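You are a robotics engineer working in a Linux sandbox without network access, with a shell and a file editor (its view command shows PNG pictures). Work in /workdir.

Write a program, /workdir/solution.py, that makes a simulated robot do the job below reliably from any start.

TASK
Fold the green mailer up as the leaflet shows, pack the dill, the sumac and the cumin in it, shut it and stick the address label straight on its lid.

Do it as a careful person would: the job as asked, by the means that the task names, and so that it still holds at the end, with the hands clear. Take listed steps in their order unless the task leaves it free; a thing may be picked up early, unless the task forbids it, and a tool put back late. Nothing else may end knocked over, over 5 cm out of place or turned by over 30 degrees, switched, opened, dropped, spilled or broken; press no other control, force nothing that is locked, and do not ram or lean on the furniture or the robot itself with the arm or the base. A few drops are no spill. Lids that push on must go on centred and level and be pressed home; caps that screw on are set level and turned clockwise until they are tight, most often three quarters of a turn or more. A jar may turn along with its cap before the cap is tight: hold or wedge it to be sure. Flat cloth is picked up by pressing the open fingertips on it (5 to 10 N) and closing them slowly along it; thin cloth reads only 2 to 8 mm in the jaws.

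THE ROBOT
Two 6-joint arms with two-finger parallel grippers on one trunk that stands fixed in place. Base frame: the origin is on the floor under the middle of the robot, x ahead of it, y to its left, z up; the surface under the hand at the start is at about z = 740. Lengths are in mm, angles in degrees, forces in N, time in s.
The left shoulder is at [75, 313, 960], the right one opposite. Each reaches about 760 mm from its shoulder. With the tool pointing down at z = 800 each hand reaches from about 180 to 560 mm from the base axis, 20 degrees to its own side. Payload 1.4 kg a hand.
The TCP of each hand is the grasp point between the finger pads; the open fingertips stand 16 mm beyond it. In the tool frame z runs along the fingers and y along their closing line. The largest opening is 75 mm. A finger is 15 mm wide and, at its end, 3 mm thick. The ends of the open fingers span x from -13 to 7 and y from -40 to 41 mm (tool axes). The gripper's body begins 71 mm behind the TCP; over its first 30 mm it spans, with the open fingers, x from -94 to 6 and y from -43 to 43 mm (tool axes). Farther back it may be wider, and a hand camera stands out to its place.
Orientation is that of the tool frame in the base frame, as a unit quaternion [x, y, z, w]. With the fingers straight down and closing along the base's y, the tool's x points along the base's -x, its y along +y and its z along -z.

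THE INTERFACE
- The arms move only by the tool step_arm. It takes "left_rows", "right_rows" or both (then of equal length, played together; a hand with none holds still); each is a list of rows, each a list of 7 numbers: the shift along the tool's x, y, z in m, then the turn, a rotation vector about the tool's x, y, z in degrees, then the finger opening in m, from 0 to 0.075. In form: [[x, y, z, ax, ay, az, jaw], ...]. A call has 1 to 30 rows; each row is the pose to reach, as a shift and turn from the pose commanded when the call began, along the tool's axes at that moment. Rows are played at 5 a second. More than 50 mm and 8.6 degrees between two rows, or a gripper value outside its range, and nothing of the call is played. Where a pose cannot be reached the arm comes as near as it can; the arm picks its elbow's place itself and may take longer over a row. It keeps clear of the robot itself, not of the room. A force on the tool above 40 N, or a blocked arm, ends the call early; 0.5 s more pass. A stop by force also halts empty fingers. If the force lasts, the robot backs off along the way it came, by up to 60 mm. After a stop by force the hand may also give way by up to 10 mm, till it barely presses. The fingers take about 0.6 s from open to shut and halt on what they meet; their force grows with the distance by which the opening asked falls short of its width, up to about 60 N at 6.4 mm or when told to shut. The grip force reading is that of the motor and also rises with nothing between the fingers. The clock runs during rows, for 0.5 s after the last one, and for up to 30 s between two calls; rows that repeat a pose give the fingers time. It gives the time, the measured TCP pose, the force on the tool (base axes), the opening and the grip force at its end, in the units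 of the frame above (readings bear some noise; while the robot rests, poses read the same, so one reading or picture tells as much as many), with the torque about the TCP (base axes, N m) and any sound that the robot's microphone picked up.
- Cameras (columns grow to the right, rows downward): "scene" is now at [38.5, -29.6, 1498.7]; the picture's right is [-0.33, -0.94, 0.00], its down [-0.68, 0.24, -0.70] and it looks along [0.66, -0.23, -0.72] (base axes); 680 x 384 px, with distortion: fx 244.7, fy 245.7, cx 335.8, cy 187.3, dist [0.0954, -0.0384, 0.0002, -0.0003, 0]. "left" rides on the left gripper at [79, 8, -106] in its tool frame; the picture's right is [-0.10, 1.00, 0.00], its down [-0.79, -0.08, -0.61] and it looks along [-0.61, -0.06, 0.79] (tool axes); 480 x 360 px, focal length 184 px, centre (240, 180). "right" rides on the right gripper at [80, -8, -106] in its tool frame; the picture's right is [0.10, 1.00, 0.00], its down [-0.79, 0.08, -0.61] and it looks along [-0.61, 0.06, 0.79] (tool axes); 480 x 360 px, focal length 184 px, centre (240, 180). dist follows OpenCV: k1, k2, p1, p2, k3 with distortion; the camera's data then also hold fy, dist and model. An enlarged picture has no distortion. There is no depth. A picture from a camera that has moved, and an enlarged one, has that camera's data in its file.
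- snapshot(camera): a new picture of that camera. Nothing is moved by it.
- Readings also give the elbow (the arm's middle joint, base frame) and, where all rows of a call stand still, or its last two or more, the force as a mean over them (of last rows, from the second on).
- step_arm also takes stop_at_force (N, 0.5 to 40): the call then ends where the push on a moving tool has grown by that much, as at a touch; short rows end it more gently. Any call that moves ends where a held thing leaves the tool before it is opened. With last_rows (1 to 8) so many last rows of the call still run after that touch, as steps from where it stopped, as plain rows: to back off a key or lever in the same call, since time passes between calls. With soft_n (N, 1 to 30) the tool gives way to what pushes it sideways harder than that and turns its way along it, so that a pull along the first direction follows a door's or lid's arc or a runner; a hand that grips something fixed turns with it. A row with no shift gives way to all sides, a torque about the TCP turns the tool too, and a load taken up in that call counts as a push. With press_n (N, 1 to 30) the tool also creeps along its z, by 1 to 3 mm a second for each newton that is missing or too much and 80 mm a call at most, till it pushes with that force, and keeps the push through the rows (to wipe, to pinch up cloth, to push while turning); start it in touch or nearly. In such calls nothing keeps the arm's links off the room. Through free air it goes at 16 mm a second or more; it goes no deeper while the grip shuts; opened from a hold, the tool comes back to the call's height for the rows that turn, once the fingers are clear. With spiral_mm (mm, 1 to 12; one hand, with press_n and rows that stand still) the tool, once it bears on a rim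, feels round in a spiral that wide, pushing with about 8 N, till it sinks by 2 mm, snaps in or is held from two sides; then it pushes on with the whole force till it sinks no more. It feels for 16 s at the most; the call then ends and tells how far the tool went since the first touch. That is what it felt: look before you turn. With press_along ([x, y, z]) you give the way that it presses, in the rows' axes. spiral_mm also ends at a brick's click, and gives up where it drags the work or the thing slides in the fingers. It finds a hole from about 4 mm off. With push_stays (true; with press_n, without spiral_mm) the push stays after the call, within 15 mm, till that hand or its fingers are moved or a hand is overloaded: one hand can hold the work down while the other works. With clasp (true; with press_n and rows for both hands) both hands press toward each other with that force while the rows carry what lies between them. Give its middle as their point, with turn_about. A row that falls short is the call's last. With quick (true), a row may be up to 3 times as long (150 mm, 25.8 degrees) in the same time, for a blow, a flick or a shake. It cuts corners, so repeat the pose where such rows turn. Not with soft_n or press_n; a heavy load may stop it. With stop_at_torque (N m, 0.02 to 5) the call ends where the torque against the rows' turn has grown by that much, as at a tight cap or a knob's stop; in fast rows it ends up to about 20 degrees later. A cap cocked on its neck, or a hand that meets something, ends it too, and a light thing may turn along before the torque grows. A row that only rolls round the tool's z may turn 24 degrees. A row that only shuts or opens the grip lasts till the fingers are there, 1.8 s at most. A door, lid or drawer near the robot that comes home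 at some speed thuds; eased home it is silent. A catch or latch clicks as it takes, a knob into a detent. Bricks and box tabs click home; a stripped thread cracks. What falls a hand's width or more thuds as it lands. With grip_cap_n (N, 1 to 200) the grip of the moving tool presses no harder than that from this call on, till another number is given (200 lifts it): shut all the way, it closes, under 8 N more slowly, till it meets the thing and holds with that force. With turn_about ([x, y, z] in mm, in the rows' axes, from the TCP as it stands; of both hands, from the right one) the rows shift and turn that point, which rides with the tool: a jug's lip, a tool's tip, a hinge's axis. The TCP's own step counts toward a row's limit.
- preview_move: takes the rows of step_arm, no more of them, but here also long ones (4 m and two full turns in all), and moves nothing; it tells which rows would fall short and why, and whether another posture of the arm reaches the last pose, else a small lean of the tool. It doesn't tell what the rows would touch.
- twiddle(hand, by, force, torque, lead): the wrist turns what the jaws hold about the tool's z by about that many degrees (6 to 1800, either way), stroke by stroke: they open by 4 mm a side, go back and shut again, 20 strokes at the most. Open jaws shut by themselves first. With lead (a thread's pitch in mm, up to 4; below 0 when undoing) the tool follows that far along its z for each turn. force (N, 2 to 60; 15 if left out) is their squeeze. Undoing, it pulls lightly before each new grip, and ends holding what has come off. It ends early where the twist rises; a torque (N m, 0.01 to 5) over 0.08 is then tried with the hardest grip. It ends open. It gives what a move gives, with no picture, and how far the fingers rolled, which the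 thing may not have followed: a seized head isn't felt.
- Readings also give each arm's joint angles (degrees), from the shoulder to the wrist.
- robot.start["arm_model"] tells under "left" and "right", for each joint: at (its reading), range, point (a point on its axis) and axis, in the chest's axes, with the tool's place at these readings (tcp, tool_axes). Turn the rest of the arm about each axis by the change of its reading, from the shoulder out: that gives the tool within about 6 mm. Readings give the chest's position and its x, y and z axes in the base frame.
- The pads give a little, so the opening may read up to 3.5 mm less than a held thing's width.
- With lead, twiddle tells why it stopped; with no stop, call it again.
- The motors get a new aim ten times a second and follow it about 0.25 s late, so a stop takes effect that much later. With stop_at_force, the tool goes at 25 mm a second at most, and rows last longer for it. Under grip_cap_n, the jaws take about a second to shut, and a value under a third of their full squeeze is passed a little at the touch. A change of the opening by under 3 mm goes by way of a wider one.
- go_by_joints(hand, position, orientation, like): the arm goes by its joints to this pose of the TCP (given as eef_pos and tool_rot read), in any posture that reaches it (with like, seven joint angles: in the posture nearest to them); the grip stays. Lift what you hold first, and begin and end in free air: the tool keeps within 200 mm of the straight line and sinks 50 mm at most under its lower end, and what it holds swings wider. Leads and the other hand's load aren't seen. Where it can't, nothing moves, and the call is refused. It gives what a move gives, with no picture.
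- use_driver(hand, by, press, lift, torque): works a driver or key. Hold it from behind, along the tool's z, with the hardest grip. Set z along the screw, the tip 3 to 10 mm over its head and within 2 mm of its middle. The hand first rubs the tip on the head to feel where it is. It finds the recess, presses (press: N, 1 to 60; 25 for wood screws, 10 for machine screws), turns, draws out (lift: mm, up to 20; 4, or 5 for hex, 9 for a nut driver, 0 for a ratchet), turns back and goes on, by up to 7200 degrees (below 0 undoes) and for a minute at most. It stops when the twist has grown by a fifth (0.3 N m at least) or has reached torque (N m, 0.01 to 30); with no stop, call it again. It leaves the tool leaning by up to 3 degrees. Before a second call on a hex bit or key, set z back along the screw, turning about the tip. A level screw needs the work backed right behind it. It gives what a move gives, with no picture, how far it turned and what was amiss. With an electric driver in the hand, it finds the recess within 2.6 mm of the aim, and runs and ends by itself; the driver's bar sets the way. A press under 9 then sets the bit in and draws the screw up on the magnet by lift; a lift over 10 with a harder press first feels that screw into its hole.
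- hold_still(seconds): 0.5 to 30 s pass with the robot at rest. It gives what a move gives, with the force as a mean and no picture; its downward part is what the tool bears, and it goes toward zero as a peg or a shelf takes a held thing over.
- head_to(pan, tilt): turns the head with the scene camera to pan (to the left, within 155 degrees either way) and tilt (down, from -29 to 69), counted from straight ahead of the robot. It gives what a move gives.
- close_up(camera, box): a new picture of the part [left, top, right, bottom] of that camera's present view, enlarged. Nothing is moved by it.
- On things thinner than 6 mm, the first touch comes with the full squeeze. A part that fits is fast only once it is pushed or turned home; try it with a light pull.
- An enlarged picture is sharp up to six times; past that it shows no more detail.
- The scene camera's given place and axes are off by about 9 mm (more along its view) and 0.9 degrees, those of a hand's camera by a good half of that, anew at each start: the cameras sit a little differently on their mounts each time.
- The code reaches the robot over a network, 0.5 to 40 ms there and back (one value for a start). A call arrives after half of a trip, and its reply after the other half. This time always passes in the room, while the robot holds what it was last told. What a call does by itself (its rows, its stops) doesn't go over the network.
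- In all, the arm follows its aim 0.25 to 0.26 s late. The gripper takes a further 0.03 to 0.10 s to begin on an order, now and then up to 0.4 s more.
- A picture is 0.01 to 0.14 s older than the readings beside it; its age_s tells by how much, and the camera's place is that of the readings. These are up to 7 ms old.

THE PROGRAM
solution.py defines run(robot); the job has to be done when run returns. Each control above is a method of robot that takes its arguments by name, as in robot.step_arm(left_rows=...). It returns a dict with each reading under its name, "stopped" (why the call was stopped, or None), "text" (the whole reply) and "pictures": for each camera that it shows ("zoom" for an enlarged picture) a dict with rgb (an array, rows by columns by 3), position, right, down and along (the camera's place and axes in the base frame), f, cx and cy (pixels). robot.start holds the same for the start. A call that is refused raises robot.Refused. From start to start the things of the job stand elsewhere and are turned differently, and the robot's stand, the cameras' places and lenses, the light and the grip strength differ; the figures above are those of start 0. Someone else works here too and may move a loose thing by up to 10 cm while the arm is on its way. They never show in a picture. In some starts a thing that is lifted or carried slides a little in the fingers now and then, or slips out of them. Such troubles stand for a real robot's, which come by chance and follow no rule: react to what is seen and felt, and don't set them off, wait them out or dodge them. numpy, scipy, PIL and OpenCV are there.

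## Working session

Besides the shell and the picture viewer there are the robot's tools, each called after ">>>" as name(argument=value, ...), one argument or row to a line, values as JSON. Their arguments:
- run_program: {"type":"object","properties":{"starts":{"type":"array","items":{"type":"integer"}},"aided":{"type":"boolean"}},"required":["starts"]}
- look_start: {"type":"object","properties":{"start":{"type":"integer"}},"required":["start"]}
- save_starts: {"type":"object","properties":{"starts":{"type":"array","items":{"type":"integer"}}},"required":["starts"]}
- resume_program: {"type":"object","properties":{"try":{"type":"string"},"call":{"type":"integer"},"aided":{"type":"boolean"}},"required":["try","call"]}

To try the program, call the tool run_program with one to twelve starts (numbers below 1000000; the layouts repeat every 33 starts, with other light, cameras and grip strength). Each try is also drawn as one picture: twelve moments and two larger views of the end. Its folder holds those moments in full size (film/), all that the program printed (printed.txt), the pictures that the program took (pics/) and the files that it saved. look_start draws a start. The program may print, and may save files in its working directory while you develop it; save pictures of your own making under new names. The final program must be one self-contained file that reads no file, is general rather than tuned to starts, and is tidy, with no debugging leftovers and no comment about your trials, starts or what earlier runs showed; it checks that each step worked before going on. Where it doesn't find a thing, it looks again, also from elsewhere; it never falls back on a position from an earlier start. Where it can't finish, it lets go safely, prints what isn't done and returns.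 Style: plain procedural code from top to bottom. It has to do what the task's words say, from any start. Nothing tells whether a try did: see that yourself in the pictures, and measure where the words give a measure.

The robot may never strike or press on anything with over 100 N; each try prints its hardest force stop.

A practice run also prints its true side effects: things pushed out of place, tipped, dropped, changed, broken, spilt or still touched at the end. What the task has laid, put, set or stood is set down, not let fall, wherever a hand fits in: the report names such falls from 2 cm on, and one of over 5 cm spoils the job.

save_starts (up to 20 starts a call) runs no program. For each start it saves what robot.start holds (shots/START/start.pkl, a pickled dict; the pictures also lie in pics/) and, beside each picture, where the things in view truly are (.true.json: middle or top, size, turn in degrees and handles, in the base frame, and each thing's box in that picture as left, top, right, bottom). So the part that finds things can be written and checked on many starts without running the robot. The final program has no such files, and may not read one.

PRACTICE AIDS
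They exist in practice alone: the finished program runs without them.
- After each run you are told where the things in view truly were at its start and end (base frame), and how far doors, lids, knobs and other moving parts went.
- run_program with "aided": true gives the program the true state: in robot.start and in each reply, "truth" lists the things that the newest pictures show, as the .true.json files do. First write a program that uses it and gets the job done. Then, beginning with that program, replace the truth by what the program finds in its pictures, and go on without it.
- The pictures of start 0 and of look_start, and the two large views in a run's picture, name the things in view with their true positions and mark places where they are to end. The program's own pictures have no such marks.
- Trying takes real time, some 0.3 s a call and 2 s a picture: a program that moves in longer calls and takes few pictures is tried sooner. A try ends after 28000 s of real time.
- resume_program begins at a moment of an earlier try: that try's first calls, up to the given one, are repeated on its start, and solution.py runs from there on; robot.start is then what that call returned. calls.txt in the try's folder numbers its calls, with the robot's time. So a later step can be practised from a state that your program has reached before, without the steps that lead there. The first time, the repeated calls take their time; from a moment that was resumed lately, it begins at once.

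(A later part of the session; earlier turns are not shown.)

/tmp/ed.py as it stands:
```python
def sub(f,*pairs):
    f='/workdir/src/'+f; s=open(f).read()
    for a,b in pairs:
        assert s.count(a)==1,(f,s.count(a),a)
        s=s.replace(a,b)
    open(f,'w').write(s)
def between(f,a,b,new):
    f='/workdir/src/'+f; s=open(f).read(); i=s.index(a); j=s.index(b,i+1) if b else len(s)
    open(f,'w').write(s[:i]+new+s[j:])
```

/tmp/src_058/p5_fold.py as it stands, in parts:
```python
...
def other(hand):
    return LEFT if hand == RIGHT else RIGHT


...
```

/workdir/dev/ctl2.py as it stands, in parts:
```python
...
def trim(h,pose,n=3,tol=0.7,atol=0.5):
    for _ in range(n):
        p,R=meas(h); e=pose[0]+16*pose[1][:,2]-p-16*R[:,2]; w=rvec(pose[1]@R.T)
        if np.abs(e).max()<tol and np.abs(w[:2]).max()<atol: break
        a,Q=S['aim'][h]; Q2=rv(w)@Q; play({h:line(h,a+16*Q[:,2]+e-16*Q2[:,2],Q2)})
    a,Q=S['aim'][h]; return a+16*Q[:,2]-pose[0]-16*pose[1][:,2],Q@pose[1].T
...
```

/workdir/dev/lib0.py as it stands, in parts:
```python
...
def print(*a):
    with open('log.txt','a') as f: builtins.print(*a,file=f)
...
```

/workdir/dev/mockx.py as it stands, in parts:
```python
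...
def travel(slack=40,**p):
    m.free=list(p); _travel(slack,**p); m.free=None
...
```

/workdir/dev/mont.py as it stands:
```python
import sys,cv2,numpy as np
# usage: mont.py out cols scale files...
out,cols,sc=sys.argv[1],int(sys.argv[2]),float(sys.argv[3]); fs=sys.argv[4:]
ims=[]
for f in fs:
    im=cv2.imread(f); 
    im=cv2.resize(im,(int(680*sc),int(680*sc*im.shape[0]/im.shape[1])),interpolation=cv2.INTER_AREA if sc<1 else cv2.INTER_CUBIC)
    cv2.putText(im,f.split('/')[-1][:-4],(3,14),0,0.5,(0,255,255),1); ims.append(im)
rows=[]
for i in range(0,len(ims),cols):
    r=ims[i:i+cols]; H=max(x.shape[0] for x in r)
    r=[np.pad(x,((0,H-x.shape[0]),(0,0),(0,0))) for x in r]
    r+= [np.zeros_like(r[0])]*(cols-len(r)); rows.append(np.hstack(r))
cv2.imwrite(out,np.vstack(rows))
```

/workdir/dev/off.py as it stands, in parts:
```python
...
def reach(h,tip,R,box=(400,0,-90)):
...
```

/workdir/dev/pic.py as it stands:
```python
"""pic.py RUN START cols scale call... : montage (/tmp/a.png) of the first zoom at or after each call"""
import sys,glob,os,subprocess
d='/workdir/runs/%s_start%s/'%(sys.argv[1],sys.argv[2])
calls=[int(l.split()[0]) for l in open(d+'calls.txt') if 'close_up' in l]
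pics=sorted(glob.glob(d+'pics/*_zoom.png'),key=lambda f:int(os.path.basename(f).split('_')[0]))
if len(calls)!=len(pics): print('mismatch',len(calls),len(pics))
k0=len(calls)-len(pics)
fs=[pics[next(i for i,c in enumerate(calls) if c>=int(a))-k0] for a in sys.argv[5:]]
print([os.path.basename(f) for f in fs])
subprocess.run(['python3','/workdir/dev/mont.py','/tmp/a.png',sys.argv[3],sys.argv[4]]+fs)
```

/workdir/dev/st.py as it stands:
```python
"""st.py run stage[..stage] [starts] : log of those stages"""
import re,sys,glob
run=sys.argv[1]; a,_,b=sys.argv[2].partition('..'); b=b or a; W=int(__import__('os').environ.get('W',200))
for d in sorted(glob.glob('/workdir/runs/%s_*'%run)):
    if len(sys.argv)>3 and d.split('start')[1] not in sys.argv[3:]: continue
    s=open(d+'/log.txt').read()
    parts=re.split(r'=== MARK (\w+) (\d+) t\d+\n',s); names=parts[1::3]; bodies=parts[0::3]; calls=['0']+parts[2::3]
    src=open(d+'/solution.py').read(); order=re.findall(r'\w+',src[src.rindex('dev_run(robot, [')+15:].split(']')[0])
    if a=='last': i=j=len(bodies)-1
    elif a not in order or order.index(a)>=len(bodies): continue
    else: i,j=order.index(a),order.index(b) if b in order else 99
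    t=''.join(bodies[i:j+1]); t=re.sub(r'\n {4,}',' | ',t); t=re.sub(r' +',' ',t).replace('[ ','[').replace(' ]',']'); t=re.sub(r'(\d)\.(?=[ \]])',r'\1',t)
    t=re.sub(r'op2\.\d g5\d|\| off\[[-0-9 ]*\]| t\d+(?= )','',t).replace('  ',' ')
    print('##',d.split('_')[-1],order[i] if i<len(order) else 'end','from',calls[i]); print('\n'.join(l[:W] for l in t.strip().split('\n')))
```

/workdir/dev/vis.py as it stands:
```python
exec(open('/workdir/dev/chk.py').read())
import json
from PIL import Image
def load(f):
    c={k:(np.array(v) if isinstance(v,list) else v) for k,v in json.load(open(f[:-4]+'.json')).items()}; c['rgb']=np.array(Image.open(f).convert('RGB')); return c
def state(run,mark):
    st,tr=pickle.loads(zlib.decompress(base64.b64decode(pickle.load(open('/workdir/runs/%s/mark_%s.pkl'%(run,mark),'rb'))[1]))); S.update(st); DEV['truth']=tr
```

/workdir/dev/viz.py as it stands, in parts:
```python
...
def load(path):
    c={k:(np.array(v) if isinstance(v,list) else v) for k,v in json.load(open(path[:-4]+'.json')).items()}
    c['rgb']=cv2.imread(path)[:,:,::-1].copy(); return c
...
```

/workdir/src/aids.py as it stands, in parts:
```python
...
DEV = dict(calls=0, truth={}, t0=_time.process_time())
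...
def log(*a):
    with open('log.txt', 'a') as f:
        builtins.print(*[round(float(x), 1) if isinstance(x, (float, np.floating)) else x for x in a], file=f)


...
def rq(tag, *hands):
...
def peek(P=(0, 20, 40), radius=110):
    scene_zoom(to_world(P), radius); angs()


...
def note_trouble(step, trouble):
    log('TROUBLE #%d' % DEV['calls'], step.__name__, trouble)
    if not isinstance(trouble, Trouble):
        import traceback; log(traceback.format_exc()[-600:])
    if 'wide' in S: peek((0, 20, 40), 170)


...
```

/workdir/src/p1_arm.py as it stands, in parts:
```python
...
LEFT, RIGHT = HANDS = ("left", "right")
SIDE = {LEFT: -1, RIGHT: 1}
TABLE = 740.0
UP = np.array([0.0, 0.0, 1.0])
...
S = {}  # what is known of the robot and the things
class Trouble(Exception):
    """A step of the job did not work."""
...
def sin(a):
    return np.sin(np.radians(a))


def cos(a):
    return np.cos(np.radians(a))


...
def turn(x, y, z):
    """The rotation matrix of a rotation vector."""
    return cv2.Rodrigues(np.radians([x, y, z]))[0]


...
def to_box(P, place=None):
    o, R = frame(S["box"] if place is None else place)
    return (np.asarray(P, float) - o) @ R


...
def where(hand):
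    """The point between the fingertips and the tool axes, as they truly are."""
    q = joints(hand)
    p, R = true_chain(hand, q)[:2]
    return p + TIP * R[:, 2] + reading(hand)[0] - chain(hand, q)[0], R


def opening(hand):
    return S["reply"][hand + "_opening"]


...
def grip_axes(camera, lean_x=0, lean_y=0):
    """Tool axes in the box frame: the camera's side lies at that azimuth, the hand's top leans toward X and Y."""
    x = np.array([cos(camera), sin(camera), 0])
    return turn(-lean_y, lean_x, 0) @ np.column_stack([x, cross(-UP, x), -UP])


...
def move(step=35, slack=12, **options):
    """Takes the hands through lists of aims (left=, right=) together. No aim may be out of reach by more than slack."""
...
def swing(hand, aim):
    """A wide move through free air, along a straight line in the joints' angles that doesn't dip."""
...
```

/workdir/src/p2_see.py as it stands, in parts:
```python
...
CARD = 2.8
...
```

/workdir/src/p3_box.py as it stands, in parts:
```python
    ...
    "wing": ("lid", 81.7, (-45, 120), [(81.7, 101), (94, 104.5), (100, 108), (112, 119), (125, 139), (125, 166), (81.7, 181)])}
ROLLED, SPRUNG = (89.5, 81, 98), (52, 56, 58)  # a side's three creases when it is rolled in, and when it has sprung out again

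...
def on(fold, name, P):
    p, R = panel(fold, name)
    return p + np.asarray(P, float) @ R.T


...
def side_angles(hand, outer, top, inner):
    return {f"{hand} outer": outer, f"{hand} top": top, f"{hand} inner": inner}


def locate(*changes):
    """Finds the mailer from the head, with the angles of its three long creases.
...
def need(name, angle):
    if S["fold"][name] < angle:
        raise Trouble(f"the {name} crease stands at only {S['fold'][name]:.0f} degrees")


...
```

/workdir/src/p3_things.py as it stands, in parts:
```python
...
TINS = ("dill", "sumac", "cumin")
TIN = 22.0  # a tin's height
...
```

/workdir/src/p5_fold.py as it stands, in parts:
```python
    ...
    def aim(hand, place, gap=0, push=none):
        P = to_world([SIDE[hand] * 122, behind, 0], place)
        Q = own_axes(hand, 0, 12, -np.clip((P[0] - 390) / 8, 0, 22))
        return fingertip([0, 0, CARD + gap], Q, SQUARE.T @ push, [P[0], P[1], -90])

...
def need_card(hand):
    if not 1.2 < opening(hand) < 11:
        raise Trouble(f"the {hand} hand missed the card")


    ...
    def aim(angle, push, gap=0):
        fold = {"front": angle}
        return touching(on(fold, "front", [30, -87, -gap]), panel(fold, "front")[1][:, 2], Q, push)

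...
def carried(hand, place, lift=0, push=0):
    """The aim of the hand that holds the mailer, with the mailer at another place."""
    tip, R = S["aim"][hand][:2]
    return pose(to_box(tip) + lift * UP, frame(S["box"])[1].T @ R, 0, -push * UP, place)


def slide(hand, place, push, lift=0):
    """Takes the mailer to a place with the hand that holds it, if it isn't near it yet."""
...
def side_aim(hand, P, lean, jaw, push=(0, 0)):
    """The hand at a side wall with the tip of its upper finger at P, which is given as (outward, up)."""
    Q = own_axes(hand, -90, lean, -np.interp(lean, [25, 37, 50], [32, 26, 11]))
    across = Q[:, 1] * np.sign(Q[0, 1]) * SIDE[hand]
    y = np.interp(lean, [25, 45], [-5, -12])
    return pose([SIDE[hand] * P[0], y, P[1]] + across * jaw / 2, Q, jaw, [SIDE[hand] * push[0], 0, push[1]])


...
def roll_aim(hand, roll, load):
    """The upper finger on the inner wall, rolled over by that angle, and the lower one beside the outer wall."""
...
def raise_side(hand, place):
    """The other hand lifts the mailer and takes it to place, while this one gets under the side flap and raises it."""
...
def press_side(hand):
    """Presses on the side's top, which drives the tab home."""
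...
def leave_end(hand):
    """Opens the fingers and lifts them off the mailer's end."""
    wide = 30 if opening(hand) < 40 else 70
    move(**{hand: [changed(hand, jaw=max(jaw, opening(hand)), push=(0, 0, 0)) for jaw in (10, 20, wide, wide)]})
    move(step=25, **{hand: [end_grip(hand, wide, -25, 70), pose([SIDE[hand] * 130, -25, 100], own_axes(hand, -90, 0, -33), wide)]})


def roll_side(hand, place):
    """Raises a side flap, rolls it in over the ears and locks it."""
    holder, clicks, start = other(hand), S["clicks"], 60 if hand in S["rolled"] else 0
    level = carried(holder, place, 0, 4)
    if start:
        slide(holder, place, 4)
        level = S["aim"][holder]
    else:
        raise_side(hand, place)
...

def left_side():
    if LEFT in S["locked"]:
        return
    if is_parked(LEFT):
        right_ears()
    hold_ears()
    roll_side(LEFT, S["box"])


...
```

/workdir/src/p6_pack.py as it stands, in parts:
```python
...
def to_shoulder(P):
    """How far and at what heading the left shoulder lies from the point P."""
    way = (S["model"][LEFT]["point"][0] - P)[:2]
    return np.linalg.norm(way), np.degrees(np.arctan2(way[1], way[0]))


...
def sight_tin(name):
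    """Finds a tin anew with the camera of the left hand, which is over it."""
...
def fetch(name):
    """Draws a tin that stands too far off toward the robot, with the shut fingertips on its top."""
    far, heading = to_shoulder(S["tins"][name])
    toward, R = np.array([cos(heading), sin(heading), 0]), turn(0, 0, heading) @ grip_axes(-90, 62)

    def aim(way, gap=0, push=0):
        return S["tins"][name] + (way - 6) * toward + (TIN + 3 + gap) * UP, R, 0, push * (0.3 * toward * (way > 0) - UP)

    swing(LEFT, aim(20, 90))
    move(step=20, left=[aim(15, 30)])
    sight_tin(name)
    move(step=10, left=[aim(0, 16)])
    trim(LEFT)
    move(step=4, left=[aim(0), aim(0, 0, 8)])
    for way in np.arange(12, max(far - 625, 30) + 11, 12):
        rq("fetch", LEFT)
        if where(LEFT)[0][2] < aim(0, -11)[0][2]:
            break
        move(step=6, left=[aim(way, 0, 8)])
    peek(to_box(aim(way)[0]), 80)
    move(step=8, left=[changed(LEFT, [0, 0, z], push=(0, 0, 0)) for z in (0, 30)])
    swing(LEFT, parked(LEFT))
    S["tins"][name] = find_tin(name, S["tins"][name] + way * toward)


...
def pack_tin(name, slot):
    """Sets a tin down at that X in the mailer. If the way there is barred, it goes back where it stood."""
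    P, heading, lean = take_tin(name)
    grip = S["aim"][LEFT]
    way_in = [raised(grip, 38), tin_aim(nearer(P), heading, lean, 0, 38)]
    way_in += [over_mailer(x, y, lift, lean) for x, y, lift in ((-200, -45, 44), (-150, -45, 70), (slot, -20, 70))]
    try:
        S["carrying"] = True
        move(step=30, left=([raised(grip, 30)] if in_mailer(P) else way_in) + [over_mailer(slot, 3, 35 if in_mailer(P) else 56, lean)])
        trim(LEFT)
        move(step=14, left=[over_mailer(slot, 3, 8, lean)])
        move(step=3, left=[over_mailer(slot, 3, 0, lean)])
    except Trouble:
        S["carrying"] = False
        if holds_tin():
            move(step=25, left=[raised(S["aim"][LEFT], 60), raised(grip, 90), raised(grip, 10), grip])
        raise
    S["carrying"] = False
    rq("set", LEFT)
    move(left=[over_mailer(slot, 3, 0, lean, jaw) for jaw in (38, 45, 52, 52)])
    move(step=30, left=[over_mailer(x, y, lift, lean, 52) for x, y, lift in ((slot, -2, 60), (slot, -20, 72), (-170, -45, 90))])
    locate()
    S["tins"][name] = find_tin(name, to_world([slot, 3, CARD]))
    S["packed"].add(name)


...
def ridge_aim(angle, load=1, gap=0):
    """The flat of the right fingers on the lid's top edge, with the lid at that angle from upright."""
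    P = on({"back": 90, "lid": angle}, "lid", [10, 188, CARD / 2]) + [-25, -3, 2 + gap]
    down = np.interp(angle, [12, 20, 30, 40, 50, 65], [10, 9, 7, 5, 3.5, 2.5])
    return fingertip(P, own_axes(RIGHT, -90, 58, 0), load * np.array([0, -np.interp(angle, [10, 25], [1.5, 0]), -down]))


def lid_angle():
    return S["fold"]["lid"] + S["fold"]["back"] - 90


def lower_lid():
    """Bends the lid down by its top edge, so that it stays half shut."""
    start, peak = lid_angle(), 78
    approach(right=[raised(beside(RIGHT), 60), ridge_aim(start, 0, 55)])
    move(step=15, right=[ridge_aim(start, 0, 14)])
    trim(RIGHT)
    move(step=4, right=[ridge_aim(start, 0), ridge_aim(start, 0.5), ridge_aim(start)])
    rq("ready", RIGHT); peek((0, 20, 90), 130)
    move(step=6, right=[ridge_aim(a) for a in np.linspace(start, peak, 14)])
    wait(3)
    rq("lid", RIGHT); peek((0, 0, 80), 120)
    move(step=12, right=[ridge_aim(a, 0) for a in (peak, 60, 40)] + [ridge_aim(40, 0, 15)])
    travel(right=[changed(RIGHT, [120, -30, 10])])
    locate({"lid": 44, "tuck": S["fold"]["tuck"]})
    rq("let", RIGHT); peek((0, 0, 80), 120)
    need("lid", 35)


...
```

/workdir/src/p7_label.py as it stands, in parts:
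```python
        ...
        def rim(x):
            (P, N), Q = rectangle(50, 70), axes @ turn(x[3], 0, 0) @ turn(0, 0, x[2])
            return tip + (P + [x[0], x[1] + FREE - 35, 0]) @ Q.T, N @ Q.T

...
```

View /tmp/a.png

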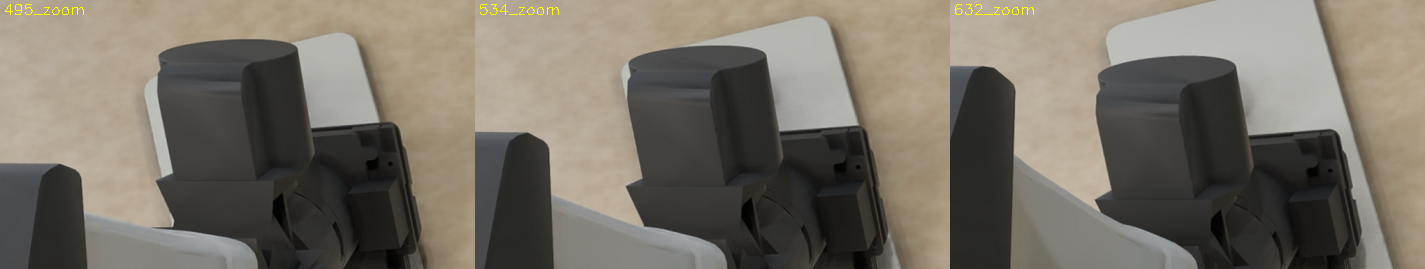

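```bash
cd /workdir; python3 - <<'EOF'
import pickle,numpy as np
L=pickle.load(open('dev/layouts.pkl','rb')); print(L[20].keys())
out=[]
for k in range(33):
    l=L[k]; t=l.get('tins')
    if t is None: print(l); break
    P=np.array(list(t.values()) if isinstance(t,dict) else t)[:,:2]
    out.append((round(np.linalg.norm(P-[75,313],axis=1).max()),k))
print(sorted(out)[::-1][:10])
EOF
```

```text
dict_keys(['place', 'edge', 'T'])
{'place': array([472.,  -2., -79.]), 'edge': array([ 3.26984e+02, -8.00000e-03]), 'T': {'green mailer': {'name': 'green mailer', 'centre': [472.0, -2.0, 741.0], 'size': [186.0, 93.0, 3.0], 'yaw': -79.0, 'tilt': 0, 'foot_top_z': [740.0, 743.0], 'box': [212, 145, 304, 189]}, 'dill': {'name': 'dill', 'centre': [614.0, 224.0, 759.0], 'size': [42.0, 42.0, 22.0], 'yaw': 27.0, 'tilt': 0, 'foot_top_z': [748.0, 770.0]}, 'green mailer inside': {'name': 'green mailer inside', 'top': [476.0, -1.0, 743.0], 'size': [142.0, 66.0], 'yaw': -79.0}, 'sumac': {'name': 'sumac', 'centre': [575.0, 300.0, 759.0], 'size': [42.0, 42.0, 22.0], 'yaw': 27.0, 'tilt': 0, 'foot_top_z': [748.0, 770.0], 'box': [352, 201, 373, 217]}, 'cumin': {'name': 'cumin', 'centre': [537.0, 376.0, 759.0], 'size': [42.0, 42.0, 22.0], 'yaw': 27.0, 'tilt': 0, 'foot_top_z': [748.0, 770.0], 'box': [385, 191, 409, 208]}, 'address label': {'name': 'address label', 'centre': [453.0, -445.0, 815.0], 'size': [50.0, 70.0, 0.0], 'yaw': -58.0, 'tilt': 0, 'foot_top_z': [815.0, 816.0], 'box': [0, 174, 14, 191]}, 'green mailer front wall': {'name': 'green mailer front wall', 'centre': [401.0, -15.0, 741.0], 'moves': 'turns', 'axis': [-0.19, 0.98, 0.0], 'pivot': [426.0, -10.0, 741.0], 'now': 0.0, 'shut_open': [90.0, 0.0], 'box': [209, 120, 307, 154]}, 'green mailer right front ear': {'name': 'green mailer right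 front ear', 'centre': [422.0, -123.0, 741.0], 'handles': [[429.0, -137.0, 741.0]], 'moves': 'turns', 'axis': [-0.98, -0.19, 0.0], 'pivot': [416.0, -104.0, 741.0], 'now': -0.0, 'shut_open': [90.0, 0.0], 'box': [188, 130, 213, 155]}, 'green mailer right outer wall': {'name': 'green mailer right outer wall', 'centre': [494.0, -120.0, 741.0], 'moves': 'turns', 'axis': [-0.98, -0.19, 0.0], 'pivot': [489.0, -93.0, 741.0], 'now': -0.0, 'shut_open': [90.0, 0.0], 'box': [185, 154, 219, 191]}, 'green mailer left front ear': {'name': 'green mailer left front ear', 'centre': [381.0, 93.0, 741.0], 'handles': [[382.0, 108.0, 741.0]], 'moves': 'turns', 'axis': [0.98, 0.19, 0.0], 'pivot': [383.0, 73.0, 741.0], 'now': -0.0, 'shut_open': [90.0, 0.0], 'box': [303, 120, 328, 144]}, 'green mailer right wall top': {'name': 'green mailer right wall top', 'centre': [500.0, -149.0, 741.0], 'moves': 'turns', 'axis': [-0.98, -0.19, 0.0], 'pivot': [499.0, -145.0, 741.0], 'now': -0.0, 'shut_open': [90.0, 0.0], 'box': [183, 158, 195, 190]}, 'green mailer right inner wall': {'name': 'green mailer right inner wall', 'centre': [505.0, -177.0, 741.0], 'handles': [[509.0, -195.0, 741.0]], 'moves': 'turns', 'axis': [-0.98, -0.19, 0.0], 'pivot': [501.0, -152.0, 741.0], 'now': 0.0, 'shut_open': [90.0, 0.0], 'box': [158, 162, 193, 191]}, 'green mailer left outer wall': {'name': 'green mailer left outer wall', 'centre': [450.0, 116.0, 741.0], 'moves': 'turns', 'axis': [0.98, 0.19, 0.0], 'pivot': [455.0, 90.0, 741.0], 'now': -0.0, 'shut_open': [90.0, 0.0], 'box': [300, 142, 331, 180]}, 'green mailer back wall': {'name': 'green mailer back wall', 'centre': [544.0, 12.0, 741.0], 'moves': 'turns', 'axis': [0.19, -0.98, 0.0], 'pivot': [518.0, 7.0, 741.0], 'now': -0.0, 'shut_open': [90.0, 0.0], 'box': [220, 182, 281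, 204]}, 'green mailer right back ear': {'name': 'green mailer right back ear', 'centre': [563.0, -96.0, 741.0], 'handles': [[562.0, -111.0, 741.0]], 'moves': 'turns', 'axis': [-0.98, -0.19, 0.0], 'pivot': [561.0, -76.0, 741.0], 'now': 0.0, 'shut_open': [90.0, 0.0], 'box': [203, 189, 223, 204]}, 'green mailer left wall top': {'name': 'green mailer left wall top', 'centre': [444.0, 146.0, 741.0], 'moves': 'turns', 'axis': [0.98, 0.19, 0.0], 'pivot': [445.0, 142.0, 741.0], 'now': -0.0, 'shut_open': [90.0, 0.0], 'box': [321, 143, 333, 177]}}}
[]
```

```bash
cd /workdir; cat > /tmp/t3.py <<'EOF'
exec(open('/workdir/dev/vis.py').read())
state('069_start185','survey')
L=pickle.load(open('/workdir/dev/layouts.pkl','rb'))
print(sorted([(round(max(np.linalg.norm(np.array(L[k]['T'][n]['centre'][:2])-[75,313]) for n in TINS if n in L[k]['T'])),k) for k in range(33)])[::-1][:9])
print(S['model'][LEFT]['point'][0])
for lean in (45,50,55,58,62,66,70):
    row=[]
    for far in range(690,781,10):
        q=reach(LEFT,(np.array([75+far,330,TABLE+24.]),turn(0,0,180)@grip_axes(-90,lean),0,np.zeros(3)))
        row.append('%d:%s'%(far,'-' if q is None else '%.0f'%q[2]))
    print(lean,*row)
EOF
python3 /tmp/t3.py
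```

```text
[(712, 20), (637, 4), (623, 15), (621, 13), (599, 5), (589, 11), (555, 9), (549, 23), (549, 17)]
[ 60.  300.1 919.2]
45 690:38 700:24 710:- 720:- 730:- 740:- 750:- 760:- 770:- 780:-
50 690:50 700:42 710:31 720:- 730:- 740:- 750:- 760:- 770:- 780:-
55 690:58 700:52 710:44 720:34 730:- 740:- 750:- 760:- 770:- 780:-
58 690:61 700:56 710:49 720:41 730:29 740:- 750:- 760:- 770:- 780:-
62 690:65 700:60 710:54 720:47 730:38 740:23 750:- 760:- 770:- 780:-
66 690:67 700:62 710:57 720:50 730:43 740:32 750:- 760:- 770:- 780:-
70 690:69 700:64 710:59 720:52 730:45 740:36 750:18 760:- 770:- 780:-
```

```bash
cd /workdir; cat > dev/tins.py <<'EOF'
import re,glob,sys,pickle,numpy as np
rows=[]
for f in sorted(glob.glob('/workdir/runs/%s_*/log.txt'%sys.argv[1])):
    t=open(f).read(); d=f[:-7]
    for m in re.finditer(r'(\w+) \[([^]]*)\] [\d.]+ *\n#\d+ t\d+ tin L.*?\n#(\d+) t\d+ set L\[([^]]*)\] e\[([^]]*)\](?:.*\n)+? +\1 \[([^]]*)\]',t):
        v=lambda s:np.array(s.split(),float)
        P=v(m[2]); c=int(m[3]); aim=v(m[4])-v(m[5]); Q=v(m[6])
        g=next(g for g in sorted(glob.glob(d+'l_*.pkl')) if int(g[-8:-4])>=c); x,y,a=pickle.load(open(g,'rb'))['place']; a=np.radians(a)
        X=(Q[0]-x)*np.cos(a)+(Q[1]-y)*np.sin(a); Y=-(Q[0]-x)*np.sin(a)+(Q[1]-y)*np.cos(a); slot=48*round(aim[0]/48-.05)
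        if P[2]>745: rows.append((round(np.hypot(P[0]-60,P[1]-300)),slot,round(X-slot),round(Y)))
print(' '.join('%d:%d(%d,%d)'%r for r in sorted(rows)))
EOF
python3 dev/tins.py '06[79]'; W=220 python3 dev/st.py 069 right_side 173 | head -8;  W=200 python3 dev/st.py 069 left_ears 179 | head -9; W=150 python3 dev/st.py 069 put_label_on 175 | head -12;  W=220 python3 dev/st.py 069 left_wing 173
```

```text
310:48(-2,5) 331:-48(2,11) 345:-48(6,8) 350:-48(6,8) 364:48(2,8) 365:-48(6,11) 376:-48(5,7) 386:48(3,10) 392:0(3,7) 394:0(-1,5) 395:-48(1,8) 395:-48(2,10) 396:0(2,8) 398:0(3,8) 407:-48(-4,8) 407:0(-1,6) 408:0(0,6) 408:0(0,9) 409:0(1,1) 413:48(-2,3) 415:48(3,9) 423:48(4,7) 424:-48(1,7) 441:0(1,11) 447:-48(-2,9) 453:-48(-1,8) 455:48(-1,9) 457:48(6,7) 459:0(1,7) 462:48(4,9) 465:-48(3,8) 475:48(-2,7) 476:48(3,11) 478:0(0,8) 480:0(0,7) 481:-48(-1,4) 485:0(1,9) 487:-48(-4,7) 493:0(-1,7) 507:0(-2,8) 510:48(2,8) 512:-48(1,8) 512:0(2,7) 518:48(-4,10) 518:48(0,7) 522:0(-1,9) 526:48(-2,8) 532:48(1,9) 536:-48(-4,8) 543:48(1,9) 545:0(-2,8) 553:-48(-3,9) 556:0(-5,6) 565:0(-1,10) 565:48(1,8) 570:0(-2,5) 570:48(-8,7) 579:0(-5,9) 580:-48(-5,9) 627:48(-12,4) 639:-48(-14,5) 648:-48(-12,6) 648:48(-8,9) 651:48(-5,8) 656:-48(-13,4) 665:-48(-11,7)
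## start173 right_side from 246
#256 changed L[-90 -3 14] e[0 1 0] F[-2 -1 1] op8.8 g42 R[134 -27 98] e[5 -2 -2] F[-3 3 0] op30.1 g0
 #258 TEXT stopped in row 1 (left hand): the held thing left the tool; the commanded pose is now the measured one
 #258 STOPPED stopped in row 1 (left hand): the held thing left the tool; the commanded pose is now the measured one
#259 lifted L[-92 -8 87] e[-1 -4 0] F[0 0 -1] R[229 -15 55] e[1 -3 -1] F[0 0 1]
#261 under L[-93 -6 83] e[-2 -2 -1] F[-1 -3 0] R[188 -11 89] e[0 1 2] F[0 0 -3]
TROUBLE #263 right_side the left hand missed the card | look#272 230/8 right inner=11 right outer=-3 front=86 box[403 132 -81] | look#273 233/6 right inner=0 right outer=-0 front=89
#283 changed L[-91 -4 14] e[0 -1 0] F[1 1 0] op8.6 g43 R[554 -266 225] e[-3 -4 0] F[1 1 1] op75.0 g0
## start179 left_ears from 141
look#146 171/14 box[373 7 -93]
#146 hold R[59 -52 27] e[-1 2 1] F[-2 1 12] 
#150 behind L[-118 76 10] e[0 0 0] F[0 4 -1]
#151 half L[-95 14 22] e[2 -9 -1] F[0 1 4]
#154 peak L[-63 36 22] e[2 0 2] F[1 -1 0] R[59 -52 27] e[-1 2 1] F[0 0 10] | look#158 171/13 back=75 left back ear=29
#158 let L[-174 28 104] e[0 1 2] F[-1 0 -2]
TROUBLE #158 left_ears the left back ear crease stands at only 29 degrees | look#168 175/0 box[371 7 -94] | look#171 176/15 box[377 3 -97]
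#171 hold R[58 -52 26] e[-1 2 0] F[3 -1 7] | look#173 171/14 box[374 13 -90]
## start175 put_label_on from 490
label [493 -185 -95 75] 1.00 
label [492.9 -185 -95.1 75] 0 60
seen [489 -187.5 -94.8 81.3] 1.0
seen [490.4 -189.6 -94.5 81.6] 1.0
#502 deep R[218 72 82] e[0 -1 0] F[0 0 2] r[2 1 0] op35.2 g0
#504 raised R[217 67 86] e[0 -1 1] F[-1 2 -3] r[3 1 0] op11.9 g0
#506 pinched R[218 66 87] e[1 -1 1] F[0 1 0] r[3 1 0]
#508 peeled R[221 73 144] e[2 -5 -2] F[1 0 -4]
in hand [0 0 0 -3] 0
in hand [0 0 0 -3] 0
in hand [0 0 0 -3] 0
## start173 left_wing from 467
look#474 91/30 lid=-3 box[396 92 -92]
#474 hold R[25 -49 31] e[1 0 -2] F[-1 1 3] | look#476 147/19 box[397 17 -90]
#479 behind L[-113 83 100] e[1 0 0] F[-2 5 -1] op40.5 g0 R[27 -47 32] e[0 -1 -1] F[-1 0 3] 
#480 bend 14 3.0 [0 0 0] L[-114 47 98] e[0 -3 -1] F[-1 4 -2] op40.5 g0 R[27 -48 32] e[1 -2 -1] F[-1 0 4] 
#482 bend 24 2.7 [0 0 0] L[-113 39 98] e[0 0 -1] F[-1 7 -1] op40.5 g0 R[27 -49 32] e[1 -3 -1] F[-1 0 5] 
#484 bend 42 2.8 [0 0 0] L[-111 30 98] e[0 -3 -1] F[-1 5 -2] op40.7 g0 R[27 -49 31] e[1 -3 -2] F[0 0 5] 
#486 bend 62 2.2 [0 0 0] L[-103 24 98] e[0 -3 -1] F[0 2 -2] op40.7 g0 R[27 -49 31] e[1 -3 -2] F[0 -1 4] 
#488 bend 84 1.7 [0 0 0] L[-92 23 96] e[3 -4 -1] F[-2 1 2] op40.9 g0 R[27 -49 31] e[1 -3 -2] F[0 1 3] 
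#490 wing L[-82 28 97] e[2 -5 1] F[-3 -2 2] op40.9 g0 R[27 -47 31] e[1 -3 -2] F[-1 1 4] 
#492 wing L[-70 28 91] e[0 -4 -1] F[-1 -1 2] op30.5 g0 R[26 -47 31] e[1 -3 -2] F[0 1 4] 
#494 wing L[-57 34 91] e[-1 -2 -1] F[-2 -3 1] op19.6 g0 R[27 -47 32] e[2 -3 -1] F[2 -2 4] | look#502 164/5 left wing=87 lid=13 box[394 15 -89]
#502 let L[-181 -18 117] e[0 0 2] F[-1 1 -1] op40.9 g0 R[107 -48 111] e[3 -4 -2] F[-2 4 -1] op39.5 g0
```

```bash
cd /workdir; grep -A7 "^#256" runs/069_start173/log.txt | sed 's/  */ /g' | cut -c1-200; sed -n '250,263p' runs/069_start173/calls.txt | cut -c1-100; W=150 python3 dev/st.py 069 put_label_on 175 | sed -n '13,22p'; python3 dev/pic.py 069 175 4 0.6 502 504 506 508;
```

```text
#256 t414 changed L[-90 -3 14] e[0 1 0] F[-2 -1 1] op8.8 g42 R[134 -27 98] e[5 -2 -2] F[-3 3 0] op30.1 g0
 #258 TEXT stopped in row 1 (left hand): the held thing left the tool; the commanded pose is now the measured one
 #258 STOPPED stopped in row 1 (left hand): the held thing left the tool; the commanded pose is now the measured one
#259 t420 lifted L[-92 -8 87] e[-1 -4 0] F[0 0 -1] R[229 -15 55] e[1 -3 -1] F[0 0 1]
#261 t422 under L[-93 -6 83] e[-2 -2 -1] F[-1 -3 0] R[188 -11 89] e[0 1 2] F[0 0 -3]
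TROUBLE #263 right_side the left hand missed the card
 look#272 230/8 right inner=11 right outer=-3 front=86 box[403 132 -81]
 look#273 233/6 right inner=0 right outer=-0 front=89
250 405.3 s step_arm
251 407.4 s step_arm
252 408.2 s step_arm
253 410.1 s step_arm
254 411.7 s step_arm
255 413.5 s step_arm
256 413.6 s close_up
257 416.0 s step_arm
258 416.8 s step_arm
259 419.5 s step_arm
260 420.7 s step_arm
261 422.0 s step_arm
262 422.0 s close_up
263 425.7 s step_arm
TROUBLE #516 put_label_on the label stayed on its feeder | label [493 -185 -95 75] 1.00 
label [492.7 -184.9 -95.2 75] 0 60
seen [488.2 -187.8 -94.3 81] 1.0
seen [489.8 -190.3 -94.4 81.3] 1.0
#531 deep R[217 73 82] e[-1 1 0] F[1 -2 2] op34.9 g0
#536 raised R[218 67 85] e[1 0 0] F[0 0 3] op12.3 g0
#538 pinched R[219 67 86] e[1 0 1] F[1 -3 0]
#540 peeled R[219 75 141] e[0 -2 -5] F[1 1 -3]
in hand [-7.6 0.4 -0.7 -3.7] 0.8
grip (0, 45, array([6.9, -0.4, 0.7]))
['551_zoom.png', '553_zoom.png', '555_zoom.png', '557_zoom.png']
```

View /tmp/a.png

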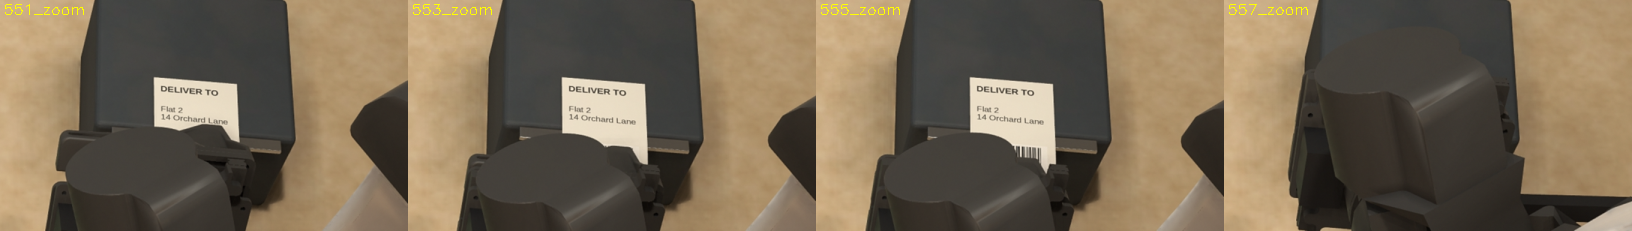

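```bash
cd /workdir; for f in runs/06[679]_*/log.txt; do echo -n "$(echo $f | cut -c6-17) "; grep -E "^(seen|in hand|label \[)" $f | sed 's/  */ /g; s/\[ /[/' | awk '/^label/{printf "| lean %s/%s ",$(NF-1),$NF} /^seen/{z=$5} /^in hand/{printf "z%s %s %s %s ",z,$3,$4,$5; z=""}'; grep " deep R" $f | grep -o "r\[.*\]" | tr '\n' ' '; echo; done | grep lean
```

```text
066_start38/ | lean 0/60 z79.4] [-4.8 -6.6 -1.3 
066_start41/ | lean 0/50 z77.8] [-2.2 -3.6 -0.8 
066_start49/ | lean 0/50 z74.8] [3.5 -4.5 -1. 
066_start52/ | lean 0/55 z76.3] [-0.6 -0.8 -0.4 
066_start53/ | lean 0/50 z77.2] [-3.8 -4.1 -0.5 
066_start61/ | lean 0/50 z77. [-0.7 -5.5 -0.5 
066_start82/ | lean 0/50 z75.8] [4.2 -2.6 -1.2 
066_start85/ | lean 0/50 z76.9] [-1.6 -2.9 0.4 
067_start135 | lean 180/60 z79.7] [0.8 0.9 -0.4 
067_start136 | lean 180/55 z78.7] [2.6 -0.2 -0.3 
067_start141 | lean 0/60 z77. [0.8 -2.7 -0.4 
067_start144 | lean 0/60 z77.8] [-0.2 -4.8 -1.1 
067_start150 | lean 180/60 z79. [1.1 0.1 -0.5 
067_start152 | lean 0/50 z78.1] [-1.7 -1.3 -0.1 
067_start154 | lean 180/40 z78. [2.4 -2.2 -1.1 
067_start156 | lean 180/55 z77.8] [1.7 -1.6 -1.4 
067_start159 | lean 0/60 z79.4] [0.2 -0.7 -1.3 
067_start162 | lean 180/45 z77.4] [3.5 -1.2 -1. 
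067_start164 | lean 0/60 z80. [-5.5 -4.3 -1.5 
069_start165 | lean 180/60 z80.6] [0.6 0.2 -0.1 
069_start172 | lean 0/60 z77.8] [-3.3 0.2 0.3 
069_start173 | lean 0/50 z78.2] [-3.3 -3.7 0. 
069_start175 | lean 0/60 z81.6] [0. 0. 0. z [0. 0. 0. z [0. 0. 0. | lean 0/60 z81.3] [-7.6 0.4 -0.7 r[2 1 0] 
069_start178 | lean 180/60 z78.4] [-0.2 -3. 1.2 
069_start179 | lean 0/60 z81.4] [-5.1 -1.6 -1.5 
```

```bash
cd /workdir; cat > /tmp/e3.py <<'EOF'
exec(open('dev/ed.py').read())
between('p5_fold.py','def roll_side(hand, place):','def left_side():','''def roll_in(hand):
    """Rolls a side in over the ears. If it has sprung out before, the lower finger first stands its outer wall upright."""
    def aim(gap, z, lean, jaw, push=(0, 0)):
        return side_aim(hand, (94 + gap - jaw * cos(lean), z + jaw * sin(lean)), lean, jaw, push)

    if hand in S["rolled"]:
        travel(**{hand: [side_aim(hand, (120, 115), 40, 70), aim(62, 60, 48, 70)]})
        move(step=12, **{hand: [aim(55, 30, 48, 70)]})
        trim(hand, 2)
        move(step=6, **{hand: [aim(25, 34, 48, 70, (-1, 0)), aim(0, 41, 48, 66, (-3, 0)), aim(0, 34, 36, 48, (-3.5, 0))]})
        rq("upright", *HANDS); peek((SIDE[hand] * 80, 0, 40), 90)
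        move(step=4, **{hand: [aim(0, 30, 26, 42, (-2.5, -2)), aim(0, 22, 18, 40, (-2, -2)), aim(1, 9, 6, 34)]})
    else:
        S["rolled"].add(hand)
        S["fold"].update(side_angles(hand, *SPRUNG))
        rolls = [roll_aim(hand, roll, np.interp(roll, [100, 150], [3.2, 0])) for roll in range(0, 151, 10)]
        move(step=6, **{hand: [roll_aim(hand, 0, 1.5)] + rolls})


def roll_side(hand, place):
    """Raises a side flap, rolls it in and locks it."""
    holder, clicks = other(hand), S["clicks"]
    level = carried(holder, place, 0, 4)
    if hand in S["rolled"]:
        slide(holder, place, 4)
        level = S["aim"][holder]
    else:
        raise_side(hand, place)
    for jaw in (9.3, 8.8, 8.3):
        try:
            roll_in(hand)
            move(**{holder: [level]})
            rq("rolled", *HANDS); peek((SIDE[hand] * 80, 0, 40), 90)
            if opening(hand) > 44:
                raise Trouble("the inner wall stands edgeways in the jaws")
            pinch_side(hand, jaw, clicks)
            if S["clicks"] == clicks:
                press_side(hand)
        except Trouble as trouble:
            note_trouble(roll_side, trouble)
            print(f"Trouble in rolling the {hand} side: {trouble}.")
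        leave_end(hand)
        if S["clicks"] > clicks:
            break
        need_card(holder)
        travel(**{hand: [side_aim(hand, (120, 115), 40, 70)]})
        locate()
    else:
        need(f"{hand} outer", 80)
        print(f"The {hand} side stays rolled in, but no click was heard.")
    S["fold"].update(side_angles(hand, *ROLLED), **{f"{hand} {wall} ear": 89.4 for wall in ("front", "back")})
    S["locked"].add(hand)


''')
sub('p3_box.py',('(52, 56, 58)','(48, 45, 60)'))
sub('p6_pack.py',('grip_axes(-90, 62)','grip_axes(-90, 65)'),
('''with the shut fingertips on its top."""''','''with the shut fingers over its far rim."""'''),
('''(way - 6) * toward + (TIN + 3 + gap) * UP, R, 0, push * (0.3 * toward * (way > 0) - UP)

    swing(LEFT, aim(20, 90))
    move(step=20, left=[aim(15, 30)])
    sight_tin(name)
    move(step=10, left=[aim(0, 16)])
    trim(LEFT)
    move(step=4, left=[aim(0), aim(0, 0, 8)])
    for way in np.arange(12, max(far - 625, 30) + 11, 12):
        rq("fetch", LEFT)
        if where(LEFT)[0][2] < aim(0, -11)[0][2]:
            break
        move(step=6, left=[aim(way, 0, 8)])
    peek(to_box(aim(way)[0]), 80)
''','''way * toward + (TIN + 3 + gap) * UP, R, 0, push * (pull * toward - UP)

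    swing(LEFT, aim(14, 90))
    move(step=20, left=[aim(9, 30)])
    sight_tin(name)
    start = next((way for way in range(-30, 0, 3) if reach(LEFT, aim(way - 5)) is not None), 0)
    move(step=10, left=[aim(start, 16)])
    move(step=4, left=[aim(start), aim(start, 0, 7)])
    for way in np.arange(12, max(far - 625, 30) + 11, 12):
        rq("fetch", LEFT)
        if where(LEFT)[0][2] < aim(0, -14)[0][2]:
            break
        move(step=6, left=[aim(start + way, 0, 7, 0.3)])
'''),('def aim(way, gap=0, push=0):','def aim(way, gap=0, push=0, pull=0):'),
('''    grip = S["aim"][LEFT]
''','''    grip = S["aim"][LEFT]
    slot += max(0, to_shoulder(P)[0] - 520) / 13  # a tin taken at arm's length sits deeper in the jaws
'''),
('[-25, -3, 2 + gap]','[-25, np.interp(angle, [10, 40], [-5.5, -3]), 2 + gap]'),
('''    return S["fold"]["lid"] + S["fold"]["back"] - 90
''','''    """How far the lid's top edge leans forward, from the top of an upright back wall."""
    _, y, z = on(S["fold"], "lid", [0, 188, CARD / 2]) - on({"back": 90}, "lid", [0, 99, CARD / 2])
    return np.degrees(np.arctan2(-y, z))
'''),
('''    rq("ready", RIGHT); peek((0, 20, 90), 130)
    move(step=6, right=[ridge_aim(a) for a in np.linspace(start, peak, 14)])
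''','''    for part in np.split(np.linspace(start, peak, 14), [3, 6]):
        rq("ready", RIGHT)
        if where(RIGHT)[0][2] < S["aim"][RIGHT][0][2] - 14:
            raise Trouble("the fingers slipped off the lid's edge")
        move(step=6, right=[ridge_aim(a) for a in part])
'''))
EOF
python3 /tmp/e3.py; cat > src/x.py <<'EOF'
_pinch_side = pinch_side


def pinch_side(hand, jaw, clicks):
    if hand not in DEV:
        DEV[hand] = 1; log('INJECT side', hand)
        if (int(abs(S['robot'].start['left_eef_pos'][0]) * 10) + HANDS.index(hand)) % 2:
            raise Trouble('made-up trouble')
        jaw = 19
    _pinch_side(hand, jaw, clicks)
EOF
python3 dev/build.py all; dev/mk.sh a 20 7 & dev/mk.sh b 2 10; wait; cat /tmp/ma.txt /tmp/mb.txt | head -50
```

```text
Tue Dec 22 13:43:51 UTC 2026
START 20
Trouble in rolling the right side: made-up trouble.
call 172 pack hands (2.1, 'Lbody', 'table') row 5
call 178 pack hands (3.9, 'Lbody', 'table') row 5
call 184 pack hands (4.9, 'Lbody', 'table') row 5
call 190 pack hands (5.6, 'Lbody', 'table') row 5
Trouble in pack: the dill is not in its place in the mailer.
call 203 pack card (-0.3, 'Lfinp', 'tuck') row 12/13
Trouble in lower_lid: the fingers slipped off the lid's edge.
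Not done: lowering the lid, shutting the lid, putting the label on, pressing the label down.
calls 270 clock 625
START 7
call 64 crease_back OBST 8 body feeder row 7/8
call 68 crease_back OBST 9 body feeder row 0/13
call 89 right_ears OBST 9 body feeder row 2/9
Trouble in rolling the left side: made-up trouble.
Trouble in lower_lid: the fingers slipped off the lid's edge.
Not done: lowering the lid, shutting the lid, putting the label on, pressing the label down.
calls 236 clock 548
START 2
call 62 crease_back OBST 8 body feeder row 7/8
call 66 crease_back OBST 9 body feeder row 0/13
Trouble in rolling the right side: made-up trouble.
Trouble in lower_lid: the fingers slipped off the lid's edge.
Not done: lowering the lid, shutting the lid, putting the label on, pressing the label down.
calls 234 clock 550
START 10
Trouble in rolling the right side: made-up trouble.
Trouble in lower_lid: the fingers slipped off the lid's edge.
Not done: lowering the lid, shutting the lid, putting the label on, pressing the label down.
calls 234 clock 551
```

```bash
cd /workdir; sed -i 's/grip_axes(-90, 65)/grip_axes(-90, 63)/' src/p6_pack.py; python3 dev/build.py all
```

```text
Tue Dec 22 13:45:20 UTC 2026
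```

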